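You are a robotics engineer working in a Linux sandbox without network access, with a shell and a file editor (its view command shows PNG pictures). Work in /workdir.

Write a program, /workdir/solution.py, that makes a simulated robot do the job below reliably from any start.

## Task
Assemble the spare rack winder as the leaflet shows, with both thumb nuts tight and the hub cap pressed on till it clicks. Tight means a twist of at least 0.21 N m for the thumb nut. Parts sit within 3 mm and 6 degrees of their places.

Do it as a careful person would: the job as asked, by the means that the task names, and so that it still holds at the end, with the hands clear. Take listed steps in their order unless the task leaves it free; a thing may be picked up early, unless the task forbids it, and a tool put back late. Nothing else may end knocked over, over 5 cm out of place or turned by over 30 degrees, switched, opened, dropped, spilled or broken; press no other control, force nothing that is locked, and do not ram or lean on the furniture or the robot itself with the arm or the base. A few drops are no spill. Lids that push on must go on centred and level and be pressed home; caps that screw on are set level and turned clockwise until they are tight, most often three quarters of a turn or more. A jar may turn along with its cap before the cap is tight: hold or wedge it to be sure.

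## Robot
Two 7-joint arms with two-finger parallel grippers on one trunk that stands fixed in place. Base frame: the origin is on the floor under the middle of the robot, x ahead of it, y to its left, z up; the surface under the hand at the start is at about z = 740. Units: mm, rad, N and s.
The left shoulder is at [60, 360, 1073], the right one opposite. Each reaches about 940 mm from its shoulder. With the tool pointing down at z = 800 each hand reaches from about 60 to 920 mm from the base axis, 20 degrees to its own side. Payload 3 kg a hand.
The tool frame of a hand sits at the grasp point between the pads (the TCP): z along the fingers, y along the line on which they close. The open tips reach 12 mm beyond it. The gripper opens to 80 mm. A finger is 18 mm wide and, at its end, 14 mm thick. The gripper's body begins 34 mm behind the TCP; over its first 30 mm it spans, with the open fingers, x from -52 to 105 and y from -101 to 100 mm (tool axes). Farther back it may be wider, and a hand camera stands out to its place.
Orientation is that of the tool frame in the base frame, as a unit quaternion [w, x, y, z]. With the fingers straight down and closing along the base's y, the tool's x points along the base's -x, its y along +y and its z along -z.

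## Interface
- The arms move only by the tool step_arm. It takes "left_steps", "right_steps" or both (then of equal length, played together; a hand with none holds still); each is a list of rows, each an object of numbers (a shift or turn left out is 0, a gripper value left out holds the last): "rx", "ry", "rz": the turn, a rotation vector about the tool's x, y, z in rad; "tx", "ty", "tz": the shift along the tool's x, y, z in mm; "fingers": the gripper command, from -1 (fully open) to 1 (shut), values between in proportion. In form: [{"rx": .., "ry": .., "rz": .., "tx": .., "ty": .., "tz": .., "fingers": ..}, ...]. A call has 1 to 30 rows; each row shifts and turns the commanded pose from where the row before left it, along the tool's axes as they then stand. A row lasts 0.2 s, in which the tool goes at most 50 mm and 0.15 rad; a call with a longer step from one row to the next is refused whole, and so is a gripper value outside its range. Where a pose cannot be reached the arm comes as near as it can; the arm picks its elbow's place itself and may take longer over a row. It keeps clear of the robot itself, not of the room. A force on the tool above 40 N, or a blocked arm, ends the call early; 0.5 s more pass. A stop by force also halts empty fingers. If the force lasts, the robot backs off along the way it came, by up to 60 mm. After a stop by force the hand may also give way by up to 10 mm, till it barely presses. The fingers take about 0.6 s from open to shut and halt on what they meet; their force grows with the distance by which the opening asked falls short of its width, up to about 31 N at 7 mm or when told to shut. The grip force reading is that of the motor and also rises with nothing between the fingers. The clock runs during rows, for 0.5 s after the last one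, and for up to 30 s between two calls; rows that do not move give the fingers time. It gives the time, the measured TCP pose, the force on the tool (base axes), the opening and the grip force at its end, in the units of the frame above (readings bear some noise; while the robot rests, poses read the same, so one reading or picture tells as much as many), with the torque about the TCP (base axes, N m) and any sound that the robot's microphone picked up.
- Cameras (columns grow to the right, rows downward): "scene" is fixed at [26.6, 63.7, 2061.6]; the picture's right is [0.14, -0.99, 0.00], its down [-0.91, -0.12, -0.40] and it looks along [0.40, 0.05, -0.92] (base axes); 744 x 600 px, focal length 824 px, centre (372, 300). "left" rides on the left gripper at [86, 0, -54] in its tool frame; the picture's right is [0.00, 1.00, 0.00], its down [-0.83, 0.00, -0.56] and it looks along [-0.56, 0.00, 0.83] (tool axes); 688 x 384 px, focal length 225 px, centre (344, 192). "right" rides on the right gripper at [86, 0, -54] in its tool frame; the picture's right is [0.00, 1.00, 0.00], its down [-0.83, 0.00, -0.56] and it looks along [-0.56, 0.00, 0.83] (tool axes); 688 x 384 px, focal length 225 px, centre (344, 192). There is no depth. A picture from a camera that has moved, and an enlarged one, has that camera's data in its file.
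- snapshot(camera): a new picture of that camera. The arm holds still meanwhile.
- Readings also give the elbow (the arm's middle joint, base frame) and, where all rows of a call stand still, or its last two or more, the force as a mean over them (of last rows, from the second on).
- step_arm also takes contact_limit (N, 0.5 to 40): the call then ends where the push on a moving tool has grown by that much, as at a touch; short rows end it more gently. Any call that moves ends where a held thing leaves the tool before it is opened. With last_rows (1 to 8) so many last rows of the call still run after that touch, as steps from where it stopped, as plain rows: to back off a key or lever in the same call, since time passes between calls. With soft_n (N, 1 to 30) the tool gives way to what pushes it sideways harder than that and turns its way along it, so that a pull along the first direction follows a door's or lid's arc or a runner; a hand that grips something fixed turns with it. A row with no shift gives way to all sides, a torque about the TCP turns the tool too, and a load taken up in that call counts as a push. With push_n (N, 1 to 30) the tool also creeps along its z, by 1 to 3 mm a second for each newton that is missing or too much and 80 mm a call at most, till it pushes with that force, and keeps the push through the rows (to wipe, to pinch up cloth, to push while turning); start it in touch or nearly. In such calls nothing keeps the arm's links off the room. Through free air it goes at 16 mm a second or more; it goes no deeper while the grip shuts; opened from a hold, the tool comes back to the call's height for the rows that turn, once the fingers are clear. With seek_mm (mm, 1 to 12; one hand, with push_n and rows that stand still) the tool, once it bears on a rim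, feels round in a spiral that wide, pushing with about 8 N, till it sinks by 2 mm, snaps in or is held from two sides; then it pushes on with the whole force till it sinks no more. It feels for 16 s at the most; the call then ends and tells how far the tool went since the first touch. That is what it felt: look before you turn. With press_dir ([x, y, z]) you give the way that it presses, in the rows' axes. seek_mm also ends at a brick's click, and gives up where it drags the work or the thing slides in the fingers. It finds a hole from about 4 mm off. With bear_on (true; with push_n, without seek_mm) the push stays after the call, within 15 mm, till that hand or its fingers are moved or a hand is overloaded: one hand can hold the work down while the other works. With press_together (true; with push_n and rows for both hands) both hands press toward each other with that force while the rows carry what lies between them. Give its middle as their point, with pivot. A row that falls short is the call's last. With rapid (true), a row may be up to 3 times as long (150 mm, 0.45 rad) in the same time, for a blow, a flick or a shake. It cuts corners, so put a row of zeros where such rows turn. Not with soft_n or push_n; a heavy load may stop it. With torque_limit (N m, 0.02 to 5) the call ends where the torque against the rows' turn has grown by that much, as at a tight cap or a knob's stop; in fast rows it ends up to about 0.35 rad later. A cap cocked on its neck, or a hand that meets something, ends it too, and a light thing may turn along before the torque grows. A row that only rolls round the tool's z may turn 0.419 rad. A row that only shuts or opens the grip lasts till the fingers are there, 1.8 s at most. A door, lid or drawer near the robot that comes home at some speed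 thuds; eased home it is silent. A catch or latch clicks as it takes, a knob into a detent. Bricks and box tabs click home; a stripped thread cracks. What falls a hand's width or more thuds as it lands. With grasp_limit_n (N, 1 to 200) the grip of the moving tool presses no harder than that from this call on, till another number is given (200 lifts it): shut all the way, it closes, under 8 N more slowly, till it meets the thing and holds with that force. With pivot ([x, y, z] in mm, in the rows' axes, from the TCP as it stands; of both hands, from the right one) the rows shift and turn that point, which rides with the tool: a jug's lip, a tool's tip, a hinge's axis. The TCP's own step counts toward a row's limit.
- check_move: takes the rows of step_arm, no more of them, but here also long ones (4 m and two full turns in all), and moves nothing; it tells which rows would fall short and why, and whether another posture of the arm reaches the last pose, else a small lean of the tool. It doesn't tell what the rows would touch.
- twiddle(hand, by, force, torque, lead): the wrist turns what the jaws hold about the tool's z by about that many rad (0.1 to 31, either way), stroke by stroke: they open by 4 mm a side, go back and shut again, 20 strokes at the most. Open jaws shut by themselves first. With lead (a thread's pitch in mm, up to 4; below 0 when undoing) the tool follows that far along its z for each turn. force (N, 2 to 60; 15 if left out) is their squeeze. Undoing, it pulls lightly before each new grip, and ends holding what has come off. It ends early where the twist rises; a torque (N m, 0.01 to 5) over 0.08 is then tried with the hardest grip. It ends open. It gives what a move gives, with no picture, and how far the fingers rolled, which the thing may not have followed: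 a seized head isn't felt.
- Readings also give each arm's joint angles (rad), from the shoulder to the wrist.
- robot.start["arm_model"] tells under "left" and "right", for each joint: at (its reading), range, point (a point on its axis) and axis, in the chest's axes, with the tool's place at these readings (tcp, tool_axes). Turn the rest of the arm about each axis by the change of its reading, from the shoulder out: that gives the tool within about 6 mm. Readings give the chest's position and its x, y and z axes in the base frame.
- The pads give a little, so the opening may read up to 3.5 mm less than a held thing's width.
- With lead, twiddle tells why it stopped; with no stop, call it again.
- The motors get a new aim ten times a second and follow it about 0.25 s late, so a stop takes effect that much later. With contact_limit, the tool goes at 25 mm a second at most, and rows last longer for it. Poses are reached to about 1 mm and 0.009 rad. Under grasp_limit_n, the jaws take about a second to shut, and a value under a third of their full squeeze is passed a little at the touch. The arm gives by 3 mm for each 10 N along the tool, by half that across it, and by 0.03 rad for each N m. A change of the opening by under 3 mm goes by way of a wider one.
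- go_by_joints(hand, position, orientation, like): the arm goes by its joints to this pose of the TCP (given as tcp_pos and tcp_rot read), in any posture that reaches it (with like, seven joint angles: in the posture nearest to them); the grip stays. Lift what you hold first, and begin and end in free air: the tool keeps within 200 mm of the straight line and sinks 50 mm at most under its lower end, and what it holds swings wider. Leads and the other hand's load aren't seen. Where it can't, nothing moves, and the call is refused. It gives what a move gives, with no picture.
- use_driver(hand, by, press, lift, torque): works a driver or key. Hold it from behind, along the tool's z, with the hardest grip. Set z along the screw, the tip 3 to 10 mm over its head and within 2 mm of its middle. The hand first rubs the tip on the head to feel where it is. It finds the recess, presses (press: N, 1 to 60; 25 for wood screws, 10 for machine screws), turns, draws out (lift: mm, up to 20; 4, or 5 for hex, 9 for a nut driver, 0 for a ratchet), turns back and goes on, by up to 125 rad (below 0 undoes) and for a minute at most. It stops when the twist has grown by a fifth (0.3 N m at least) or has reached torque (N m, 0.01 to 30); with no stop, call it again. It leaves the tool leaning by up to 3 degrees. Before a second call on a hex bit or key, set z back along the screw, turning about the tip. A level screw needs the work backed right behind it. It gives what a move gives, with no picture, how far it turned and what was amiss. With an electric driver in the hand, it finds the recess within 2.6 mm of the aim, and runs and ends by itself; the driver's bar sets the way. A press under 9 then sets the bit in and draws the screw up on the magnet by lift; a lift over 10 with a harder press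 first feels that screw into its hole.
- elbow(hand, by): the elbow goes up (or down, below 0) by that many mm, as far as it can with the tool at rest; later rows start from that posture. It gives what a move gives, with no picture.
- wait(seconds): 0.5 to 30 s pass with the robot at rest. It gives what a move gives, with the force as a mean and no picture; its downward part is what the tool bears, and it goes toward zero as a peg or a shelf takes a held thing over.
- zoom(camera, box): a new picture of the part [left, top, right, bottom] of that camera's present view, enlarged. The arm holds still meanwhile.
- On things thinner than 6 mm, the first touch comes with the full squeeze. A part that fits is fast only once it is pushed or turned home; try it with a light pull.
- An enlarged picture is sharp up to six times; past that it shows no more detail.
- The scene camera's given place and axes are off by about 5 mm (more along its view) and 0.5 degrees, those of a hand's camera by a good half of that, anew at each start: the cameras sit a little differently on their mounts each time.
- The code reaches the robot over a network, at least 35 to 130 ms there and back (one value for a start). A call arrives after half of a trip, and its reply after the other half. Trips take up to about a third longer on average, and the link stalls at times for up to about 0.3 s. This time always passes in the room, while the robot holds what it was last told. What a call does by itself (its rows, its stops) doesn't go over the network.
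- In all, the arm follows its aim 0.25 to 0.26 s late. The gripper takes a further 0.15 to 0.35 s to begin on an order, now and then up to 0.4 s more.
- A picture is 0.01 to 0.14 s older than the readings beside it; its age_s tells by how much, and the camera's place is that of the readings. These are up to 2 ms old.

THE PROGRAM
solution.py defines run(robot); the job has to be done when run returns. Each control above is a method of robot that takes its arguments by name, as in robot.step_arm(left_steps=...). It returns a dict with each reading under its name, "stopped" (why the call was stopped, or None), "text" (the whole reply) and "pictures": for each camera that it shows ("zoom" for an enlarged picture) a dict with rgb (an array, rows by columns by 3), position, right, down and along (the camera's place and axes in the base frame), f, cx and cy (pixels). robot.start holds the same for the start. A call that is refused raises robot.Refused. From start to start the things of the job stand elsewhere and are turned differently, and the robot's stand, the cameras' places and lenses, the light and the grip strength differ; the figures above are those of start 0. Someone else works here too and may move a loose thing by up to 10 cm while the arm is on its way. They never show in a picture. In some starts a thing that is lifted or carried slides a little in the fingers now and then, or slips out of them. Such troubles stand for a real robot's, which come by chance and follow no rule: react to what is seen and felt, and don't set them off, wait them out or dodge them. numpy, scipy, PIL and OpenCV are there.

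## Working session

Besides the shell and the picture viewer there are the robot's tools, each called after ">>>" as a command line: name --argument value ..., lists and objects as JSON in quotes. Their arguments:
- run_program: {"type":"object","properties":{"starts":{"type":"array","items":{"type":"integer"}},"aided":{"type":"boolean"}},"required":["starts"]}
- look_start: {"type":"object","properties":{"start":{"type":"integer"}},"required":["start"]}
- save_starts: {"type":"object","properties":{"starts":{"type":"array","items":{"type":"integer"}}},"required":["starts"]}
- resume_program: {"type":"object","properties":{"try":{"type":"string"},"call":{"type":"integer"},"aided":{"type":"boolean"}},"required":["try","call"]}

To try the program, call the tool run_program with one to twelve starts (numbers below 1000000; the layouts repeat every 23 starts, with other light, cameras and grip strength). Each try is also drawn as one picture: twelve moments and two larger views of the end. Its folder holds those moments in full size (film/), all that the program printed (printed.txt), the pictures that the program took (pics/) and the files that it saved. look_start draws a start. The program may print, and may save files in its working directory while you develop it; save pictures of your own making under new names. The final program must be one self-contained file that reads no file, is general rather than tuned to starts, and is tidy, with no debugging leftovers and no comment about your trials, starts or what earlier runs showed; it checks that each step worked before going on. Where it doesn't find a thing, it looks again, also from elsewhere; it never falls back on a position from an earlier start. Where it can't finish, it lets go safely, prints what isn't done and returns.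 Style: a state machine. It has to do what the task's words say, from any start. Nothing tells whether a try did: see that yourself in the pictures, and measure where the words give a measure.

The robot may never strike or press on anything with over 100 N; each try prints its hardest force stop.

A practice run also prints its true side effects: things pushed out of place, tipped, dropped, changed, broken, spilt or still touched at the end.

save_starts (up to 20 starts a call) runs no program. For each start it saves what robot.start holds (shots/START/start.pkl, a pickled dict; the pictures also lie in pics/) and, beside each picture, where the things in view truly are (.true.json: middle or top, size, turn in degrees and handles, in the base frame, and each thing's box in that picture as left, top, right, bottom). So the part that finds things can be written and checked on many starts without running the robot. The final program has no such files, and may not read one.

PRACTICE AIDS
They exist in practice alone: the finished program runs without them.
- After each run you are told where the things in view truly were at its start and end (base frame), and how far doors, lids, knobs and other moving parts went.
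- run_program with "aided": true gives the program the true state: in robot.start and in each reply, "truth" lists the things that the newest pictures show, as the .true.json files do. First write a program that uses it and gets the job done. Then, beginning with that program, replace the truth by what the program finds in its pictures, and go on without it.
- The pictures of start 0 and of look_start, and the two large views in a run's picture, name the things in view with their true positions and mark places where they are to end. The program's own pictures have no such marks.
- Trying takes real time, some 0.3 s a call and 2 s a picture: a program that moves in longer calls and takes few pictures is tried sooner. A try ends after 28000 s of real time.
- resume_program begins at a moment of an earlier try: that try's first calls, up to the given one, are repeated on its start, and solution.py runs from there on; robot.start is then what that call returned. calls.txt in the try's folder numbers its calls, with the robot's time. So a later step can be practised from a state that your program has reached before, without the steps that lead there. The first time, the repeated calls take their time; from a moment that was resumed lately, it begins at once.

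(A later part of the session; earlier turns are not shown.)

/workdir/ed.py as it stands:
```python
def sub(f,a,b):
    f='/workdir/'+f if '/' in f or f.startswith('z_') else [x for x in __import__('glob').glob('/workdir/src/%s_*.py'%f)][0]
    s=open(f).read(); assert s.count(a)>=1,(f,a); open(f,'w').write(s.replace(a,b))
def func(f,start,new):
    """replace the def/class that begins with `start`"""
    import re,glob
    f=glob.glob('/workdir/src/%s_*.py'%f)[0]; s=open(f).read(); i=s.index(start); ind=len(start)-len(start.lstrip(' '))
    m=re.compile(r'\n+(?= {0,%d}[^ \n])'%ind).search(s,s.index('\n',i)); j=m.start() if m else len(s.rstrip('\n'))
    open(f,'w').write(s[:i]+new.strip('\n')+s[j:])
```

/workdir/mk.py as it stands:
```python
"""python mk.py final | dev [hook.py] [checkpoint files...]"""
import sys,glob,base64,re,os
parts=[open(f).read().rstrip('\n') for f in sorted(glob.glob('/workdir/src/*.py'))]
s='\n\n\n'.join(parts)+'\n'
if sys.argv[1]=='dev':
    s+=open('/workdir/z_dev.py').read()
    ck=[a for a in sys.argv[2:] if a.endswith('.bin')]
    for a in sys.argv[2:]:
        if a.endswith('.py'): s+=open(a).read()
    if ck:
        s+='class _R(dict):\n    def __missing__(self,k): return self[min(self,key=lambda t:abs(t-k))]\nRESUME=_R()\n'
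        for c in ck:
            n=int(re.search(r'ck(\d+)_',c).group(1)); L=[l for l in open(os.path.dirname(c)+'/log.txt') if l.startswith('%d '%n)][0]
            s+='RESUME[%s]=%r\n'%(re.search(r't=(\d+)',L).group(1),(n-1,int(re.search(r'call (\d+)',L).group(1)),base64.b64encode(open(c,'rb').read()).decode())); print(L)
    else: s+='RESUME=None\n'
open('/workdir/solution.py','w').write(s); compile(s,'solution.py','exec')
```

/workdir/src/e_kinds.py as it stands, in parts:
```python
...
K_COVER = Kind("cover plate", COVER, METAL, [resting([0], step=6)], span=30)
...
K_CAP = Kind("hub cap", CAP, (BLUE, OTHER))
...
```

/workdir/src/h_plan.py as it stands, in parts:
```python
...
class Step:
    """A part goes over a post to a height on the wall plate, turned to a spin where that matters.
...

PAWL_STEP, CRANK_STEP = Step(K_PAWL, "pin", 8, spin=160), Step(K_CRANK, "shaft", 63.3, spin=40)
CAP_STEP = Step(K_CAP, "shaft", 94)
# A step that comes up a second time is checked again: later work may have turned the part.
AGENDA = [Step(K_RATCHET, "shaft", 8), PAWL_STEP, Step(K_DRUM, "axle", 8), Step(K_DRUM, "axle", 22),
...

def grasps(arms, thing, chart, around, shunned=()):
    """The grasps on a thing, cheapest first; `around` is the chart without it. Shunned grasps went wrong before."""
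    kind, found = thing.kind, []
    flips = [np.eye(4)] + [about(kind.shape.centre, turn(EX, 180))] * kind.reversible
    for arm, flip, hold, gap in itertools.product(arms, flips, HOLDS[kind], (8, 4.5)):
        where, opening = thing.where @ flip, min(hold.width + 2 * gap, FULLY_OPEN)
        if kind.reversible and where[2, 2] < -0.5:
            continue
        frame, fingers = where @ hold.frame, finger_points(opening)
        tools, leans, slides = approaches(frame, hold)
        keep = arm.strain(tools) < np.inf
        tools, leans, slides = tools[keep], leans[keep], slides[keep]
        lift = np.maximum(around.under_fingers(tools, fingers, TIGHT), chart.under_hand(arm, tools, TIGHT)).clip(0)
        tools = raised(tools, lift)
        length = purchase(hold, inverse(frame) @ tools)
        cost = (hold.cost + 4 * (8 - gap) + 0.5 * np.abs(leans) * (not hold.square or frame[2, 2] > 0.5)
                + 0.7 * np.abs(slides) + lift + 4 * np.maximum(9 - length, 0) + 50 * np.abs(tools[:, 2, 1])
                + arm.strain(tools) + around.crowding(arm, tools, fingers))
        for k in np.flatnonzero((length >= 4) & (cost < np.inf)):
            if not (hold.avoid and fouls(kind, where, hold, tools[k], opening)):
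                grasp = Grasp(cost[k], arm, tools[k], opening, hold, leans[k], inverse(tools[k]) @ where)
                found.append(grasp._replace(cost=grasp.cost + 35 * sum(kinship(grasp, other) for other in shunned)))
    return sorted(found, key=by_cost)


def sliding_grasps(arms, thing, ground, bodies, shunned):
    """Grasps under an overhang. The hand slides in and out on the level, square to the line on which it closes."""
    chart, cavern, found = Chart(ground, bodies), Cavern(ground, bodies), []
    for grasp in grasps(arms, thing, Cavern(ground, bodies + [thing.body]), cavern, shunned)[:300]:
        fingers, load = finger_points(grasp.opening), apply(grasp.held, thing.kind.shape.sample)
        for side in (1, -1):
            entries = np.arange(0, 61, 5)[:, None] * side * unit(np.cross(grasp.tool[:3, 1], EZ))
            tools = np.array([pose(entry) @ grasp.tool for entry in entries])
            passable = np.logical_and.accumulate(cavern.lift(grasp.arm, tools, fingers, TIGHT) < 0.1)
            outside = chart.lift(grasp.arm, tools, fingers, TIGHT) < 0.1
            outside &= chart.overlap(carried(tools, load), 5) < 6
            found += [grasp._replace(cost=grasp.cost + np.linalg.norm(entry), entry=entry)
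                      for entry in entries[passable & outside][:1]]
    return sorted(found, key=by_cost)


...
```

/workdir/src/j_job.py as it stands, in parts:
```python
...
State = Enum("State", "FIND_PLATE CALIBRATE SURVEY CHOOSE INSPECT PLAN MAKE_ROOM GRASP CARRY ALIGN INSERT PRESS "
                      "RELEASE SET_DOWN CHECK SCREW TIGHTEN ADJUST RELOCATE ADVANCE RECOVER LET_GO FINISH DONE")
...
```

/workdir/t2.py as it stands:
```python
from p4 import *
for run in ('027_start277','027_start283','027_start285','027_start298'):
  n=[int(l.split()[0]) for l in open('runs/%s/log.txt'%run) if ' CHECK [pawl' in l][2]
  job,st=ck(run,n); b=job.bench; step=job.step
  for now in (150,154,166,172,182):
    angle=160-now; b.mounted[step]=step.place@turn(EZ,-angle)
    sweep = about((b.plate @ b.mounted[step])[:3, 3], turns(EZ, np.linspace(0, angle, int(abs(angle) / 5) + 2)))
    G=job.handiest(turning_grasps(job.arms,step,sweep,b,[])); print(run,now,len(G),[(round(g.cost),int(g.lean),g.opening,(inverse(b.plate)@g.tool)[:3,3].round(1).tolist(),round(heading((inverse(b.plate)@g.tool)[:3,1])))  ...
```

```bash
cd /workdir && sed -n 360,700p src/j_job.py
```

```text
                    and hardship(self.arms, straightened(other, 15), bench, [other]) < 150):
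                return self.run_errand(other)
        for nudge in nudges(self.arms, thing, bench, self.pushed)[:8]:
            arm = self.use(nudge.arm)
            if arm.can_follow(self.way(arm.tool, nudge.tool, 0, chart) + [pose(nudge.way) @ nudge.tool]):
                break
        else:
            bench.clear(*thing.body, 25)
            raise Stuck(f"there is no way to take the {thing.kind.name}")
        self.hover(nudge.tool, 0)
        if self.glance().likeness < 0.15 and self.visits[State.MAKE_ROOM] % 3:
            print(f"The {thing.kind.name} does not show under the hand.")
            return State.INSPECT
        print(f"The {thing.kind.name} is pushed to where it can be gripped.")
        direction = unit(nudge.way)
        self.pushed.append(direction)
        if self.come_down(nudge.tool, 4):
            if nudge.gap:
                arm.go(pose(nudge.way) @ arm.tool, stride=5, contact_limit=6)
            else:
                arm.drag(nudge.way)
            gone = (arm.tool - nudge.tool)[:3, 3] @ direction
            thing.where = pose(max(gone - nudge.gap, 0) * direction) @ thing.where
            arm.go(pose(-min(gone, nudge.gap) * direction) @ arm.tool)
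        self.withdraw(0)
        return State.INSPECT

    def grasp(self):
        """Checks from above that the part is still there, then grips and lifts it."""
        bench, arm, grip, thing = self.bench, self.arm, self.grip, self.thing
        self.hover(pose(grip.entry) @ grip.tool, grip.opening)
        seen = self.glance()
        if seen.likeness < 0.5 and self.visits[State.GRASP] % 3:
            print(f"The {thing.kind.name} does not show under the hand.")
            return State.INSPECT
        where = seen.where if seen.likeness >= 0.5 else thing.where
        tool = pose((where @ inverse(grip.held))[:3, 3], grip.tool[:3, :3])
        if not self.close_on(tool, grip):
            print(f"The fingers did not close on the {thing.kind.name}.")
            self.shunned.append(grip)
            self.withdraw(0)
            return State.INSPECT
        bench.loose.remove(thing)
        held = inverse(arm.tool) @ where
        self.carry_as(shift(y=-apply(held, grip.hold.point)[1]) @ held)
        self.holding, self.clamped = True, False
        self.slide_out()
        arm.rise(arm.above(arm.tool, bench.chart(), arm.opening, 40)[2, 3] - arm.tool[2, 3])
        return State.CARRY

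    def carry(self):
        """Sees how the part lies in the fingers and takes it over its post, or else over a free spot."""
        bench, arm, step = self.bench, self.arm, self.step
        self.watch_held()
        chart, grip = bench.chart(), self.grip._replace(tool=arm.tool)
        for find in (lambda: mountings(grip, step, bench.plate, chart) * (self.gate >= 0),
                     lambda: set_downs(grip, step.kind, bench.free_spots(self.arms, chart), chart)):
            for self.placing in sorted(find(), key=by_cost)[:8]:
                if arm.can_follow(self.way(arm.tool, self.placing.tool, arm.opening, chart)):
                    arm.travel(arm.above(self.placing.tool, chart, arm.opening, 20), chart)
                    self.gate = 0
                    return State.ALIGN if self.placing.step else State.SET_DOWN
        raise Stuck(f"there is nowhere to put the {step.kind.name}")

    def set_down(self):
        """Lowers the held part onto the bench, to be taken again in a better way."""
        arm = self.arm
        self.watch_held()
        arm.lower(arm.tool[2, 3] - self.placing.tool[2, 3] + 1, 4)
        self.thing = Thing(self.step.kind, arm.tool @ self.grip.held)
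        self.bench.loose.append(self.thing)
        self.clamped = True
        self.withdraw(release_opening(self.grip.hold) + 6)
        self.thing.where = at_rest(self.thing.kind, self.thing.where)
        self.shunned = []
        return State.ADVANCE if isinstance(self.step, Errand) else State.INSPECT

    # Putting it on

    def align(self):
        """Brings the part's bore just over the next tip, by sight of the part and of the wall plate."""
        bench, arm, step = self.bench, self.arm, self.step
        self.watch_held()
        if not self.watch_plate([self.thing.body]) and self.gate == 0:
            return State.RELOCATE
        part = self.thing.where
        goal = raised(bench.plate @ step.place @ turn(EZ, self.placing.spin), step.gates[self.gate] + 3 - step.seat)
        correction = swing(part[:3, 2], EZ)
        spin = 0 if step.kind.round else wrap(heading(goal[:3, 0]) - heading((correction @ part)[:3, 0]))
        tilt = angle_between(part[:3, 2], EZ)
        if tilt > 8 or abs(spin) > 10 or np.linalg.norm((goal - part)[:2, 3]) > 15:
            return State.CARRY
        if tilt < (1 if step.kind is K_COVER else 2):
            correction = np.eye(4)
        tool = pose(goal[:3, 3]) @ turn(EZ, spin) @ correction @ pose(-part[:3, 3]) @ arm.tool
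        height = arm.tool[2, 3] - tool[2, 3]
        if height > 12:
            arm.go(raised(tool, height))
            if arm.lower(height, 6):
                raise Trouble("the hand met something on its way down")
        arm.settle(tool)
        return State.INSERT

    def insert(self):
        """Lowers the part over the tip. If it lands on the tip, the hand looks, feels round and looks again."""
        arm, step, tip = self.arm, self.step, TABLE + self.step.gates[self.gate]

        def bottom():
            return (arm.tool @ self.grip.held)[2, 3]

        def centred(slack):
            self.watch_held()
            self.watch_plate([self.thing.body])
            return step.offset(self.bench.plate, self.thing.where) < slack

        last = self.gate == len(step.gates) - 1
        aim = (self.placing.tool @ self.grip.held)[2, 3] if last else TABLE + step.gates[self.gate + 1] + 4
        aim += 2.7 * (step is CAP_STEP)
        engaged, on = max(tip - 8, aim + 2.5), True
        if arm.lower(bottom() - aim, 10):
            on = centred(3)
            if on and bottom() > engaged:
                arm.seek()
                arm.rise(aim - bottom() if step.kind is not K_NUT else 0)
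                on = centred(5)
            on = on and bottom() < engaged
        if arm.opening < self.grip.hold.width - 6:
            raise Trouble(f"the {step.kind.name} is no longer in the fingers")
        if not on:
            print(f"The {step.kind.name} did not go on.")
            arm.rise(tip + 10 - bottom())
            self.gate = -1 if self.visits[State.INSERT] % 5 == 0 else self.gate
            return State.CARRY if self.gate < 0 else State.ALIGN
        if not last:
            self.gate += 1
            return State.ALIGN
        self.bench.mounted[step] = inverse(self.bench.plate) @ arm.tool @ self.grip.held
        arm.load, self.holding, self.clamped = np.zeros((0, 3)), False, True
        return State.PRESS if step is CAP_STEP else State.RELEASE

    def press(self):
        """Presses the gripped cap down, a millimetre at a time, until it is heard to click."""
        arm, rest = self.arm, self.arm.read("force")[2]
        for _ in range(20):
            arm.go(raised(arm.tool, -1))
            if re.search(r"heard:.*(snap|click)", self.link.now["text"]):
                self.fastened.add(self.step)
                break
            if arm.read("force")[2] > PRESS_FORCE + min(rest, 0) + 3 * (self.visits[State.PRESS] - 1):
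                break
        return State.RELEASE

    def release(self):
        self.withdraw(release_opening(self.grip.hold))
        return State.CHECK

    def check(self):
        """Measures by sight where the step's part sits, and decides what it still needs."""
        bench, step, views = self.bench, self.step, []
        low = bench.plate @ step.place @ turn(EZ, heading(bench.mounted[step][:3, 0]) - (step.spin or 0))
        self.handier_arm(low[:3, 3])
        for slant in (40, 30, 50):
            views.append(self.view_of((step.kind.plain, low), 22, slant, views, bench.winder(without=[step])))
            if len(views) == 1 and not self.watch_plate():
                return State.RELOCATE
            seen = follow_mounted(step, bench.plate, views)
            place = inverse(bench.plate) @ seen.where
            high = place[2, 3] - step.seat
            askew = 0 if step.spin is None else wrap(heading(place[:3, 0]) - step.spin)
            expected = step.kind is K_NUT and step not in self.fastened or high < 1.8
            if seen.likeness > 0.4 and (expected or len(views) > 1):
                break
        if seen.likeness < (0.33 if self.slipped else 0.22):
            print(f"The {step} does not show.")
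            if step in self.done:
                return State.ADVANCE
            del bench.mounted[step]
            return State.SURVEY
        bench.mounted[step] = place
        self.done.discard(step)
        if step.kind is K_NUT:
            return State.ADVANCE if step in self.fastened and high < 1.8 else State.SCREW
        slack = 3 if self.visits[State.ADJUST] < 3 else 5
        if high > 1.8 or abs(askew) > slack or step is CAP_STEP and step not in self.fastened:
            return State.ADJUST
        return State.ADVANCE

    def adjust(self):
        """Grips the part on its post, turns it toward its place (a round one just a little), and pushes it down."""
        bench, step = self.bench, self.step
        place, chart = bench.mounted[step], bench.chart()
        angle = 13.0 if step.spin is None else np.clip(wrap(step.spin - heading(place[:3, 0])), -95, 95)
        sweep = about((bench.plate @ place)[:3, 3], turns(EZ, np.linspace(0, angle, int(abs(angle) / 5) + 2)))
        for grasp in self.handiest(turning_grasps(self.arms, step, sweep, bench, self.shunned))[:8]:
            arm = self.use(grasp.arm)
            if arm.can_follow(self.way(arm.tool, grasp.tool, grasp.opening, chart) + list(sweep @ grasp.tool)):
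                break
        else:
            raise Stuck(f"there is no way to take hold of the {step}")
        self.grip = grasp
        self.hover(pose(grasp.entry) @ grasp.tool, grasp.opening)
        if not self.close_on(grasp.tool, grasp):
            self.shunned.append(grasp)
            self.withdraw(0)
            return State.CHECK
        if step is CAP_STEP:
            return State.PRESS
        arm.play(rows_through(sweep @ arm.tool, 10, 0.1) + [PAUSE], contact_limit=8)
        if place[2, 3] > step.seat + 1.8:
            room = -bench.chart([step]).lift(arm, sweep[-1] @ grasp.tool, finger_points(grasp.opening), TIGHT)
            arm.lower(min(place[2, 3] - step.seat + 1, room), 10)
        bench.mounted[step] = place @ turn(EZ, angle)
        return State.RELEASE

    # The thumb nuts

    def over_nut(self, yaw):
        nut = self.bench.plate @ self.bench.mounted[self.step]
        hold = HOLDS[K_NUT][0]
        return hand_down(nut[:3, 3] + (hold.at + hold.depth) * EZ, heading(self.bench.plate[:3, 0]) + yaw)

    def screw(self):
        """Runs the nut down its stud, stroke by stroke, till it resists. The fingers stay clear of the shaft."""
        bench, step, hold = self.bench, self.step, HOLDS[K_NUT][0]
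        self.fastened.discard(step)
        strokes = [(arm.strain(np.array([self.over_nut(middle + a) for a in (STROKE / 2, 0, -STROKE / 2)])).sum()
                    + 5 * (arm is not self.arm), arm, middle) for arm in self.arms for middle in (0, 180)]
        cost, arm, middle = min(strokes, key=by_cost)
        if cost == np.inf:
            raise Stuck(f"the {step} is out of reach")
        self.use(arm)
        first, opening = middle + STROKE / 2, hold.width + 13
        self.grip = Grasp(0, arm, self.over_nut(first), opening, hold, 0, None)
        self.hover(self.over_nut(first), opening)
        if not self.watch_plate():
            return State.RELOCATE
        if not self.close_on(self.over_nut(first), self.grip):
            return State.RELEASE
        for stroke in range(36):
            height = bench.mounted[step][2, 3]
            count = 6 if height > step.seat + 1.3 else 12
            rows = [{"rz": float(np.radians(STROKE) / count), "tz": 0.43 / count}] * count
            push = [{"tz": 1.0}] * int(height > THREAD_START - 1)
            resisted = arm.play([fingers_row(0)] + push + rows, torque_limit=0.12)
            back = np.radians(arm.twist(arm.tool) - arm.twist(self.over_nut(first)))
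            count = int(abs(back) / 0.37) + 1
            rows = [{"rz": float(back / count)}] * count + [{"tz": -1.0}] * len(push)
            arm.play([fingers_row(opening)] + rows + [PAUSE])
            bench.mounted[step] = raised(bench.mounted[step], -0.43)
            if resisted or stroke % 2 == 0:
                self.watch_nut()
                arm.settle(self.over_nut(first))
            if resisted:
                return State.TIGHTEN
        raise Trouble(f"the {step} does not run down")

    def watch_nut(self):
        bench, step = self.bench, self.step
        if not self.watch_plate():
            raise Trouble("the wall plate is not where it was")
        view = self.arm.look(NUT, bench.plate @ bench.mounted[step], 8)
        height = (inverse(bench.plate) @ follow_mounted(step, bench.plate, [view]).where)[2, 3]
        expected = bench.mounted[step][2, 3]
        bench.mounted[step] = raised(step.place, np.clip(height, expected - 1, expected + 1.5) - step.seat)

    def tighten(self):
        """Turns on in small steps, reading the twist at the wrist. The pads slip over the nut's lobes at last."""
        arm, torques, peak = self.arm, [], 0.0
        arm.grip(0)
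        while peak < AIMED_TORQUE and len(torques) < 45:
            arm.play([{"rz": 0.04}])
            torques.append(arm.read("wrist_torque")[2])
            peak = max(peak, sum(torques[-3:]) / 3)
        if peak > TIGHT_TORQUE:
            self.fastened.add(self.step)
        return State.RELEASE

    # Going on, and what to do about trouble

    def advance(self):
        step = self.agenda.pop(0)
        if step in AGENDA and step not in self.done:
            print(f"In place: {step}.")
            self.done.add(step)
        self.begin_step()
        return State.CHOOSE if self.agenda else State.FINISH

    def recover(self):
        """Gets the hand clear, and works out from the fingers whether a part is still held."""
        bench, arm, step = self.bench, self.arm, self.step
        self.link.call("wait", seconds=1)
        if self.holding and arm.opening < self.grip.hold.width - 6:
            print(f"The {step.kind.name} has slipped out of the fingers.")
            self.holding, self.slipped, self.surveyed = False, True, False
            if step.offset(bench.plate, arm.tool @ self.grip.held) < 15:
                bench.mounted[step] = step.place
        if self.holding:
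            arm.rise(arm.above(arm.tool, bench.chart(), arm.opening, 25)[2, 3] - arm.tool[2, 3])
        else:
            self.withdraw(release_opening(self.grip.hold) if self.clamped else 0)
        if isinstance(self.trouble, Stuck):
            self.trouble = None
            arm.unwind()
        if self.holding:
            return State.CARRY
        if isinstance(step, Errand) and self.visits[State.RECOVER] > 1:
            return State.ADVANCE
        return State.CHOOSE if arm.camera.calibrated else State.FIND_PLATE

    def let_go(self):
        """Gives up: a held part is put on the bench, and the hand is taken clear."""
        if self.holding:
            self.gate = -1
            if self.carry() is State.SET_DOWN:
                self.set_down()
        else:
            self.withdraw(release_opening(self.grip.hold) if self.clamped else 0)
        return State.ADVANCE if isinstance(self.step, Errand) and not self.holding else State.FINISH

    def finish(self):
        if self.holding:
            self.arm.lower(self.arm.tool[2, 3] - TABLE, 4)
            self.withdraw(release_opening(self.grip.hold))
        self.use(self.arm).park(self.bench.chart())
        return State.DONE


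def run(robot):
    Job(robot).run()
```

```bash
cd /workdir && export OMP_NUM_THREADS=1 && cat > e.py <<'EOF'
from ed import *
sub('h','def grasps(arms, thing, chart, around, shunned=()):','def grasps(arms, thing, chart, around, shunned=(), least_purchase=4):')
sub('h','(length >= 4) & (cost < np.inf)','(length >= least_purchase) & (cost < np.inf)')
sub('h','cavern, shunned)[:300]:','cavern, shunned, 2.5)[:300]:')
EOF
python e.py && python mk.py dev && time python t2.py; cat hook_p.py; cat src/b_parts.py; cat src/f_chart.py
```

```text
027_start277 150 12 [(89, 30, 29.9, [50.0, -34.0, 35.4], 0), (92, 30, 29.9, [50.0, -34.0, 35.4], 0)]
027_start277 154 12 [(89, 30, 29.9, [50.3, -34.0, 35.4], 4), (92, 30, 29.9, [50.3, -34.0, 35.4], 4)]
027_start277 166 22 [(82, 30, 29.9, [50.1, -34.0, 35.4], 1), (87, 36, 29.9, [50.1, -34.7, 35.5], 1)]
027_start277 172 14 [(84, 30, 29.9, [50.5, -34.0, 35.4], 7), (87, 30, 29.9, [50.5, -34.0, 35.4], 7)]
027_start277 182 6 [(101, -42, 29.9, [51.6, -35.1, 35.4], -163), (106, 42, 29.9, [51.6, -35.1, 35.4], 17)]
027_start283 150 18 [(89, 30, 29.9, [50.0, -34.0, 35.4], 0), (93, 36, 29.9, [50.0, -34.7, 35.5], 0)]
027_start283 154 12 [(87, 30, 29.9, [50.3, -34.0, 35.4], 4), (92, 36, 29.9, [50.3, -34.7, 35.5], 4)]
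027_start283 166 22 [(85, 30, 29.9, [50.1, -34.0, 35.4], 1), (87, 30, 29.9, [50.1, -34.0, 35.4], 1)]
027_start283 172 14 [(85, 30, 29.9, [50.5, -34.0, 35.4], 7), (89, 36, 29.9, [50.6, -34.7, 35.5], 7)]
027_start283 182 10 [(96, -36, 29.9, [51.4, -34.5, 35.5], -163), (98, 36, 29.9, [51.4, -34.5, 35.5], 17)]
027_start285 150 10 [(92, 30, 29.9, [50.0, -34.0, 35.4], 0), (93, 30, 29.9, [50.0, -34.0, 35.4], 0)]
027_start285 154 12 [(92, 30, 29.9, [50.3, -34.0, 35.4], 4), (95, 30, 29.9, [50.3, -34.0, 35.4], 4)]
027_start285 166 24 [(86, 30, 29.9, [50.1, -34.0, 35.4], 1), (88, 30, 29.9, [50.1, -34.0, 35.4], 1)]
027_start285 172 14 [(88, 30, 29.9, [50.5, -34.0, 35.4], 7), (90, 30, 29.9, [50.5, -34.0, 35.4], 7)]
027_start285 182 10 [(96, -36, 29.9, [51.4, -34.5, 35.5], -163), (101, 36, 29.9, [51.4, -34.5, 35.5], 17)]
027_start298 150 12 [(88, 30, 29.9, [50.0, -34.0, 35.4], 0), (92, 36, 29.9, [50.0, -34.7, 35.5], 0)]
027_start298 154 12 [(88, 30, 29.9, [50.3, -34.0, 35.4], 4), (92, 36, 29.9, [50.3, -34.7, 35.5], 4)]
027_start298 166 24 [(82, 30, 29.9, [50.1, -34.0, 35.4], 1), (87, 36, 29.9, [50.1, -34.7, 35.5], 1)]
027_start298 172 14 [(82, 30, 29.9, [50.5, -34.0, 35.4], 7), (87, 36, 29.9, [50.6, -34.7, 35.5], 7)]
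027_start298 182 10 [(96, -36, 29.9, [51.4, -34.5, 35.5], -163), (100, 36, 29.9, [51.4, -34.5, 35.5], 17)]
D.twisted = 0
def hook(job, state):
    if len(job.agenda) == 1 and state is State.ADVANCE:
        if D.twisted == 0: D.twisted = 1; PAWL_STEP.spin = 172; PAWL_STEP.place = PAWL_STEP.place @ turn(EZ, 12); log("    SCRIPT pawl to 172"); return State.CHECK
        if D.twisted == 1: D.twisted = 2; PAWL_STEP.spin = 160; PAWL_STEP.place = PAWL_STEP.place @ turn(EZ, -12); log("    SCRIPT pawl to 160"); job.begin_step(); return State.CHECK
D.hook = hook; D.cap = 4800
# --------------------------------------------------------------------------
# The winder. Each part has its origin under its bore, with z up the bore.
# --------------------------------------------------------------------------

TABLE = 740.0
PLATE_TOP = 8.0
# Posts on the wall plate: x, y, radius, height of the tip.
POSTS = {"left stud": (-72, 0, 3.9, 76.5), "axle": (-20, 0, 3.9, 65.2), "shaft": (25, 0, 3.9, 104),
         "right stud": (72, 0, 3.9, 76.5), "pin": (50, -30, 2.6, 29), "stop": (31, -36.4, 3, 19)}


def box(x0, x1, y0, y1, z0, z1):
    return prism(oblong(x0, x1, y0, y1), z0, z1)


def bore(radius, height, x=0.0):
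    return [(circle(radius, (x, 0), 24), 0, -1), (circle(radius, (x, 0), 24), height, 1)]


def wheel(teeth, profile, height):
    return prism(toothed(teeth, profile), 0, height, core=circle(min(r for _, r in profile)))


PLATE = Shape(
    [prism(oblong(-104.7, 104.7, -49.9, 49.9, 12), 1.5, PLATE_TOP)]
    + [lathe((r, PLATE_TOP), (r, top - 1), (r - 1, top), centre=(x, y)) for x, y, r, top in POSTS.values()],
    [(circle(2.5, (92 * a, 37 * b), 18), PLATE_TOP, 1) for a in (-1, 1) for b in (-1, 1)]
    + [(oblong(-75.2, -15, -47, -34.7), PLATE_TOP, 1)], spacing=2)
POST_SHAPES = [Shape([post], spacing=50) for post in PLATE.solids[1:]]
RATCHET = Shape([wheel(12, [(0, 16), (0.06, 12.6)], 10), rod(7.9, 10, 26)], bore(4.4, 26), spacing=0.8)
PAWL = Shape([rod(6.95, 0, 19.8), prism([(4, -4.8), (27.7, -1.9), (24.2, 2.5), (4, 5.1)], 0.5, 8.8)],
             bore(3.3, 19.8), spacing=0.8)
DRUM = Shape([rod(27, 0.3, 1.8), rod(26.2, 1.8, 12), rod(27, 12, 13.7)], bore(4.4, 13.7))
LARGE_GEAR = Shape([wheel(44, [(-0.34, 32), (-0.1, 35.3), (0.1, 35.3), (0.34, 32)], 7.8), rod(12, 7.8, 18)],
                   bore(4.3, 18), spacing=1.5)
SMALL_GEAR = Shape([wheel(14, [(-0.32, 9.9), (-0.11, 12.8), (0.11, 12.8), (0.32, 9.9)], 20)], bore(4.4, 20))
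SLEEVE = Shape([rod(8.9, 0, 47.3)], bore(4.5, 47.3))
ARROWS = [(np.array([(-55, 2.4 * s), (-35, 2.4 * s), (-45, 14.3 * s)]), 7.9, 1) for s in (1, -1)]
COVER = Shape([box(-86, 86, -22, 22, 0, 7.9)],
              [ring for x in (-72, -20, 25, 72) for ring in bore(4.9, 7.9, x)] + ARROWS)
NUT = Shape([rod(8, 0, 5), rod(13.55, 5, 15)], bore(4.2, 15), spacing=0.8)
CRANK = Shape([rod(10, 0, 30), prism([(6.5, -7.5), (85.7, -5.8), (85.7, 5.8), (6.5, 7.5)], 22, 30),
               lathe((5.4, 30), (8.1, 33.5), (9, 37), (9, 66.5), (8.3, 68.7), (6.5, 70), centre=(80, 0))],
              bore(4.4, 30))
CAP = Shape([lathe((10.4, 0), (10.4, 12.8), (6.3, 15), (1, 16))], bore(4.4, 16)[:1], spacing=0.8)

# One finger, from the face of its pad outward along y.
FINGER = Shape([box(-9.5, 9.5, -0.5, 15, -10, 12.5), box(-11, 11, 11, 27, -40, -21),
                Solid((oblong(-11, 11, 15, 27), -27), (oblong(-9.5, 9.5, 8, 15), -10))], spacing=50)


PALM = Shape([Solid((oblong(-30, 30, -102, 102), -66), (oblong(-19, 19, -102, 102), -34))], spacing=50)


def hand_parts(tool, opening):
    return [(PALM, tool)] + [(FINGER, tool @ turn(EZ, a) @ shift(0, opening / 2, 0)) for a in (0, 180)]
# --------------------------------------------------------------------------
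# What is in the hand's way
# --------------------------------------------------------------------------

def slab(outline, half_width, spacing):
    """Points round an outline in x and z that is drawn out to both sides along y."""
    outline = np.array(outline, float)
    rim = [point for a, b in zip(outline, np.roll(outline, -1, 0))
           for point in np.linspace(a, b, int(np.ceil(np.linalg.norm(b - a) / spacing)), endpoint=False)]
    across = np.linspace(-half_width, half_width, int(np.ceil(2 * half_width / spacing)) + 1)
    return np.array([(x, y, z) for x, z in rim for y in across])


FINGER_POINTS = slab([(0, 12), (14, 12), (15, -10), (27, -27), (27, -34), (12, -34), (8, -12), (0, -10)], 9, 5)
HAND_POINTS = np.vstack(
    [slab([(19, -34), (25, -42), (31, -55), (31, -100), (-31, -100), (-31, -55), (-25, -42), (-19, -34)], 101, 10.2),
     slab([(-52, -36), (-28, -36), (-28, -80), (-52, -80)], 14, 10),
     slab([(88, -43), (105, -68), (85, -82), (35, -112), (28, -100), (68, -56)], 15, 10)]
    + [at_height(circle(52, count=18), z) for z in range(-100, -271, -17)])
WRIST_POINTS = 62 * unit(lattice((-2, -1, 0, 1, 2), (-2, -1, 0, 1, 2), [-1]))

# Margins in mm: beside and under the fingers, then beside and under the rest of the hand.
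TIGHT, EASY, WIDE = (2, 1.5, 5, 4), (5, 2, 14, 10), (14, 15, 14, 15)


def finger_points(opening):
    one = FINGER_POINTS[:, [1, 0, 2]] + (0, opening / 2, 0)
    return np.vstack([one, one * (1, -1, 1)])


def carried(tools, points):
    """Where points of the tool frame are for each of some tool poses."""
    return points @ tools[..., :3, :3].swapaxes(-1, -2) + tools[..., None, :3, 3]


def raised(tools, heights):
    out = np.array(tools)
    out[..., 2, 3] += heights
    return out


def stamp(heights, solid, where):
    """Raises the map to the upper surface of a solid."""
    rows, columns = cells(apply(where, solid.corners))
    patch = np.s_[rows.min():rows.max() + 1, columns.min():columns.max() + 1]
    normals = solid.planes[:, :3] @ where[:3, :3].T
    slope = np.where(np.abs(normals[:, 2]) < 1e-6, 1e-6, normals[:, 2])
    outside = cell_middles(*np.mgrid[patch]) @ normals[:, :2].T + solid.planes[:, 3] - normals @ where[:3, 3]
    levels = -outside / slope
    top, bottom = levels[..., slope > 0].min(-1), levels[..., slope < 0].max(-1)
    heights[patch] = np.where(top >= bottom, np.maximum(heights[patch], top), heights[patch])


class Chart:
    """The height of everything on the bench. From a pose that clears it, the way straight up is free."""

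    def __init__(self, ground, bodies):
        self.heights = ground.copy()
        for shape, where in bodies:
            for solid in shape.solids:
                stamp(self.heights, solid, where)
        self.grown = {margin: cv2.dilate(self.heights, disc(margin)) for margin in (2, 5, 14)}

    def overlap(self, points, margin):
        return (self.grown[margin][cells(points)] - points[..., 2]).max(-1)

    def under_fingers(self, tools, fingers, margins):
        return self.overlap(carried(tools, fingers), margins[0]) + margins[1]

    def under_hand(self, arm, tools, margins):
        hand = np.concatenate([carried(tools, HAND_POINTS), arm.wrist(tools)[..., None, :] + WRIST_POINTS], -2)
        return self.overlap(hand, margins[2]) + margins[3]

    def lift(self, arm, tools, fingers, margins):
        """How far each tool pose must rise to keep the margins; `fingers` are points of the tool frame."""
        return np.maximum(self.under_fingers(tools, fingers, margins), self.under_hand(arm, tools, margins))

    def crowding(self, arm, tools, fingers):
        """A cost for tool poses that leave less room than is easy."""
        return np.clip(self.lift(arm, tools, fingers, EASY), 0, 15)

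    def hides(self, point, radius, eyes):
        """For each eye, by how much things outside the radius stand above its line of sight to the point."""
        lines = point + np.linspace(0.05, 0.7, 50)[:, None] * (eyes - point)[:, None]
        beyond = np.linalg.norm((lines - point)[..., :2], axis=-1) > radius
        return np.maximum((self.grown[2][cells(lines)] - lines[..., 2]) * beyond, 0).max(1)


class Cavern(Chart):
    """A chart that also knows the room under overhanging solids, from where the way up is not free."""

    def __init__(self, ground, bodies):
        super().__init__(ground, bodies)
        floor, depths = ground.copy(), np.full(MAP_SIZE, -2 * TABLE, np.float32)
        for shape, where in bodies:
            for solid in shape.solids:
                if apply(where, solid.corners)[:, 2].min() < TABLE + 25:
                    stamp(floor, solid, where)
                else:
                    stamp(depths, solid, np.diag([1, 1, -1, 1]) @ where)
        self.floors = {margin: cv2.dilate(floor, disc(margin)) for margin in self.grown}
        self.ceiling = -cv2.dilate(depths, disc(4)) - 3

    def overlap(self, points, margin):
        at, z = cells(points), points[..., 2]
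        return (np.where(z < self.ceiling[at], self.floors[margin][at], self.grown[margin][at]) - z).max(-1)


class Bench:
    """What is known of the bench: unnamed things as heights, the loose parts, and the winder so far."""

    def __init__(self):
        self.ground = np.full(MAP_SIZE, TABLE + 110, np.float32)
        self.floor = self.bare = self.plate = None
        self.loose = []
        self.mounted = {}  # step: the part's pose on the wall plate

    def winder(self, without=()):
        parts = [(step.kind.plain, self.plate @ where) for step, where in self.mounted.items() if step not in without]
        return [] if self.plate is None else [(PLATE, self.plate)] + parts

    def bodies(self, without=()):
        return self.winder(without) + [thing.body for thing in self.loose if thing not in without]

    def screens(self, thing):
        """The bodies that may hide a loose thing: all others but the flat of the wall plate."""
        return [(post, self.plate) for post in POST_SHAPES] + self.bodies(without=[thing])[1:]

    def chart(self, without=(), more=()):
        """The chart without some things or steps, and with more bodies."""
        return Chart(self.ground, self.bodies(without) + list(more))

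    def neighbours(self, point, radius):
        """The loose things near a point, nearest first."""
        distances = {thing: np.linalg.norm((thing.centre - point)[:2]) for thing in self.loose}
        return sorted((thing for thing in self.loose if distances[thing] < radius), key=distances.get)

    def adopt(self, scan):
        """Takes the scan's heights, but for where the known bodies account for them."""
        self.ground, self.floor, self.bare = scan.heights.copy(), scan.floor, scan.bare
        for shape, where in self.bodies():
            self.clear(shape, where, 25 if shape is PLATE else 10)

    def clear(self, shape, where, margin):
        patch = footprint(shape, where, margin)
        self.ground[patch] = self.floor[patch]

    def free_spots(self, arms, chart):
        """Places that both arms reach, with level bench all round and far from its edge, best first."""
        top = ndimage.binary_fill_holes(self.bare)
        level = cv2.morphologyEx(self.floor, cv2.MORPH_GRADIENT, disc(2)) == 0
        free = top & level & (chart.heights <= self.floor + 1)
        rows, columns = (index[::10, ::10].ravel() for index in np.indices(MAP_SIZE))
        room, inland = (CELL * ndimage.distance_transform_edt(np.pad(mask, 1))[rows + 1, columns + 1]
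                        for mask in (free, top))
        spots = np.column_stack([cell_middles(rows, columns), self.floor[rows, columns]])
        hands = np.array([hand_down(spot + 20 * EZ) for spot in spots])
        stretch = np.max([arm.stretch(hands) for arm in arms], 0)
        cost = 0.05 * stretch + np.maximum(stretch - 620, 0)
        cost += 3 * np.maximum(75 - room, 0) + np.maximum(150 - inland, 0)
        cost[room < 35] = np.inf
        return [spots[k] for k in np.argsort(cost)[:12:4] if cost[k] < np.inf]
real	0m25.510s
user	0m23.466s
sys	0m2.028s
```

```bash
cd /workdir && export OMP_NUM_THREADS=1 && cat > e.py <<'EOF'
from ed import *
sub('h','''CAP_STEP = Step(K_CAP, "shaft", 94)''','''COVER_STEP, CAP_STEP = Step(K_COVER, "sleeves", 55.3, spin=0, gates=[104, 76.5]), Step(K_CAP, "shaft", 94)''')
sub('h','''PAWL_STEP,
          Step(K_COVER, "sleeves", 55.3, spin=0, gates=[104, 76.5]),
''','''PAWL_STEP, COVER_STEP,
''')
sub('j','''        slack = 3 if self.visits[State.ADJUST] < 3 else 5
''','''        awkward = self.visits[State.ADJUST] >= 3 or step is PAWL_STEP and COVER_STEP in bench.mounted
        slack = 4.5 if awkward else 3
''')
EOF
python e.py && python mk.py dev && cat z_dev.py && cat lg.sh
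```

```text
# ===== development harness (not part of the final program) =====
import io, os, pickle, time, traceback, zlib, base64, builtins
np.set_printoptions(precision=1, suppress=True, linewidth=200)
class D: calls = 0; pics = 0; job = None; cases = []; n = 0; out = None; t0 = time.time()
def log(*a):
    if D.out is None: D.out = open("log.txt", "w")
    builtins.print(*a, file=D.out); D.out.flush()
def print(*a): log("  >>", *a); builtins.print(*a) if not str(a[0]).startswith(("In place", "Not done")) else None
def show(W): return "%s t%s y%.1f" % (W[:3, 3], np.degrees(W[:2, 2]) if W[2, 2] > 0.95 else "%.0f" % tilt_of(W[:3, 2]), heading(W[:3, 0]))
def hand(a, T): return "%s tilt%.0f tw%.0f st%.0f" % (T[:3, 3].round(), tilt_of(-T[:3, 2]), a.twist(T), a.stretch(T))
def named():
    g = {k: v for k, v in globals().items() if isinstance(v, (Kind, Shape))}
    g.update({"step%d" % i: s for i, s in enumerate(AGENDA)}); g.update({k + ".plain": v.plain for k, v in list(g.items()) if isinstance(v, Kind) and v.plain is not v.shape})
    g.update({"post%d" % i: s for i, s in enumerate(POST_SHAPES)})
    g.update({"hold.%s.%d" % (k.name, i): h for k, hs in HOLDS.items() for i, h in enumerate(hs)})
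    g.update({"state." + s.name: s for s in State}); g.update({"cls." + c.__name__: c for c in (Job, Arm, Bench, Thing, Camera, View, Grasp, Placing, Hold, Trouble, Stuck, Errand)})
    return g
class P(pickle.Pickler):
    def persistent_id(self, o):
        if isinstance(o, Link): return "link"
        return self.ids.get(id(o))
    def reducer_override(self, o):
        if isinstance(o, View): return object.__new__, (View,), {k: ({} if k == "cache" else v) for k, v in o.__dict__.items() if k != "rgb"}
        return NotImplemented
def dumps(o):
    f = io.BytesIO(); p = P(f, 2); p.ids = {id(v): k for k, v in named().items()}; p.dump(o); return zlib.compress(f.getvalue())
def loads(b, link=None):
    u = pickle.Unpickler(io.BytesIO(zlib.decompress(b))); g = named(); g["link"] = link; u.persistent_load = g.__getitem__; return u.load()
def case(name, **d): D.cases.append((D.n, name, dumps(d)))
def wrap_(owner, name, after):
    old = owner[name] if isinstance(owner, dict) else getattr(owner, name)
    def new(*a, **k):
        t = time.process_time(); r = old(*a, **k); after(r, time.process_time() - t, *a, **k); return r
    owner.__setitem__(name, new) if isinstance(owner, dict) else setattr(owner, name, new)
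def install():
    G = globals()
    def called(r, t, link, control, **k):
        D.calls += 1
        D.pics = D.calls
        if control == "step_arm" and D.state is State.TIGHTEN: D.tz.append("%.2f" % D.job.arm.read("wrist_torque")[2])
        if control == "check_move" and "every row is in reach" not in r: log("    check_move:", r["text"][:260].replace("\n", " | "))
        if r.get("stopped"): log("    stop:", str(r["stopped"])[:110], D.job.arm.tool[:3, 3], D.job.arm.read("force"))
        for l in r.get("text", "").split("\n"):
            if l.startswith("heard") or "seek" in l or "felt" in l or "short" in l and control != "check_move": log("    ~", l[:200])
    wrap_(Link, "call", called)
    wrap_(View, "__init__", lambda r, t, v, *a: setattr(v, "n", D.pics))
    def f(r, t, where, views, span=5): log("    plate p%d" % views[0].n, "moved", (r[0] - where)[:2, 3], "yaw %.2f" % heading(r[0][:3, 0]), "m%.2f" % r[1]); case("plate", where=where, views=views, result=r)
    wrap_(G, "follow_plate", f)
    def f(r, t, thing, view): log("    loose p%d" % view.n, (r.where - thing.where)[:2, 3], "L%.2f" % r.likeness); case("loose", thing=thing, views=[view], result=r)
    wrap_(G, "follow_loose", f)
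    def f(r, t, kind, grasp, view):
        views = [view]
        h = inverse(view.tool) @ r.where
        log("    held p%d" % view.n, "d", (h - grasp.held)[:3, 3], "r", np.degrees(to_rotvec(h @ inverse(grasp.held))), "L%.2f op%.1f %.1fs" % (r.likeness, grasp.arm.opening, t)); case("held", kind=kind, grasp=grasp, views=views, result=r)
    wrap_(G, "follow_held", f)
    def f(r, t, step, plate, views): log("    mounted p%d" % views[-1].n, show(inverse(plate) @ r.where), "L%.2f %.1fs" % (r.likeness, t)); case("mounted", step=step, plate=plate, views=views, result=r)
    wrap_(G, "follow_mounted", f)
    def f(r, t, kind, guess, floor, views): log("    examine p%d" % views[-1].n, kind.name, show(r.where), "off %.1f L%.2f %.1fs" % (np.linalg.norm(r.centre - guess.centre), r.likeness, t)); case("examine", kind=kind, guess=guess, floor=floor, views=views, result=r)
    wrap_(G, "examine", f)
    def f(r, t, wanted, scan, taken, known):
        miss = list(wanted); [miss.remove(x.kind) for x in r]
        log("    found %.0fs" % t, ", ".join("%s %s t%.0f %.2f" % (x.kind.name.split()[-1], x.centre[:2].round().astype(int), tilt_of(x.where[:3, 2]), x.likeness) for x in r), "MISSING", [k.name for k in miss]); case("survey", wanted=wanted, views=scan.views, taken=taken, known=known, result=r)
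    wrap_(G, "recognise", f)
    def f(r, t, shape, where, views, reaches): log("    calib", show(r), ["%.2f" % agreement(PLATE, r, [v]) for v in views], [a.camera.mount[:3, 3] for a in D.job.arms])
    wrap_(G, "calibrate", f)
    old_settle = Arm.settle
    def settle(arm, goal):
        c = D.calls; old_settle(arm, goal); log("    settle %d" % (D.calls - c), (goal - arm.tool)[:3, 3], "%.1f" % turn_between(goal, arm.tool))
    Arm.settle = settle
    old = Job.perform
    def perform(job, state):
        D.job = job; D.n += 1
        if state in (State.CHOOSE, State.INSPECT, State.PLAN, State.GRASP, State.CARRY, State.CHECK, State.SURVEY, State.SCREW, State.ALIGN):
            open("ck%03d_%d.bin" % (D.n, D.calls), "wb").write(dumps((job, state)))
        log("%d %s [%s] call %d t=%.0f real %.0f" % (D.n, state.name, job.agenda[0] if job.agenda else "", D.calls, job.link.now["clock"], time.time() - D.t0))
        if time.time() - D.t0 > D.cap: print("CUT by dev cap"); return State.DONE
        if D.hook: state = D.hook(job, state) or state
        D.state = state; D.tz = []
        nxt = old(job, state); a = job.arm
        if nxt is State.RECOVER and job.trouble is not None and not isinstance(job.trouble, Trouble): log("".join(traceback.format_exception(job.trouble)))
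        if D.tz: log("    Tz", *D.tz)
        if state is State.PLAN and nxt is State.GRASP: g = job.grip; log("    grasp", a.name, "c%.0f lean%d op%.0f h%d" % (g.cost, g.lean, g.opening, HOLDS[job.thing.kind].index(g.hold)), hand(a, g.tool), g.entry if g.entry.any() else "")
        if state is State.CARRY and nxt in (State.ALIGN, State.SET_DOWN): p = job.placing; log("    placing c%.0f" % p.cost, hand(a, p.tool), "part", show(p.tool @ job.grip.held))
        if state is State.INSERT: log("    at", show(inverse(job.bench.plate) @ a.tool @ job.grip.held), "F", a.read("force"))
        if state in (State.TIGHTEN, State.PRESS): log("    F", a.read("force"), "Tz %.2f" % a.read("wrist_torque")[2], "fastened", job.step in job.fastened)
        return nxt
    Job.perform = perform
D.hook = None; D.cap = 4200
def run(robot):
    install()
    try:
        if RESUME:
            link = Link(robot); D.n, D.calls, blob = RESUME[robot.start["clock"]]; job, state = loads(base64.b64decode(blob), link); job.run(state)
        else:
            Job(robot).run()
    except Exception:
        log(traceback.format_exc()); builtins.print(traceback.format_exc()[-900:])
    finally:
        pickle.dump(D.cases, open("cases.pkl", "wb"))
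        builtins.print("end: left", len(D.job.agenda), "states", D.n, "calls", D.calls, "real %.0f" % (time.time() - D.t0), "cpu %.0f" % time.process_time())
#!/bin/bash
# lg.sh run from to
awk -v a=$2 -v b=${3:-9999} '/^[0-9]/{n=$1} n>=a&&n<=b' runs/$1/log.txt | grep -v "settle\|ADVANCE\|CHOOSE\|In place\|RELEASE" | sed 's/ call.*t=/ t=/; s/ real.*//; s/stopped in row \([0-9]*\) ([a-z]* hand): \(.\{20\}\).*\(\[.*\[\)/r\1 \2 \3/; s/  */ /g; s/ [0-9.]*s$//' | cut -c1-${W:-170}
```

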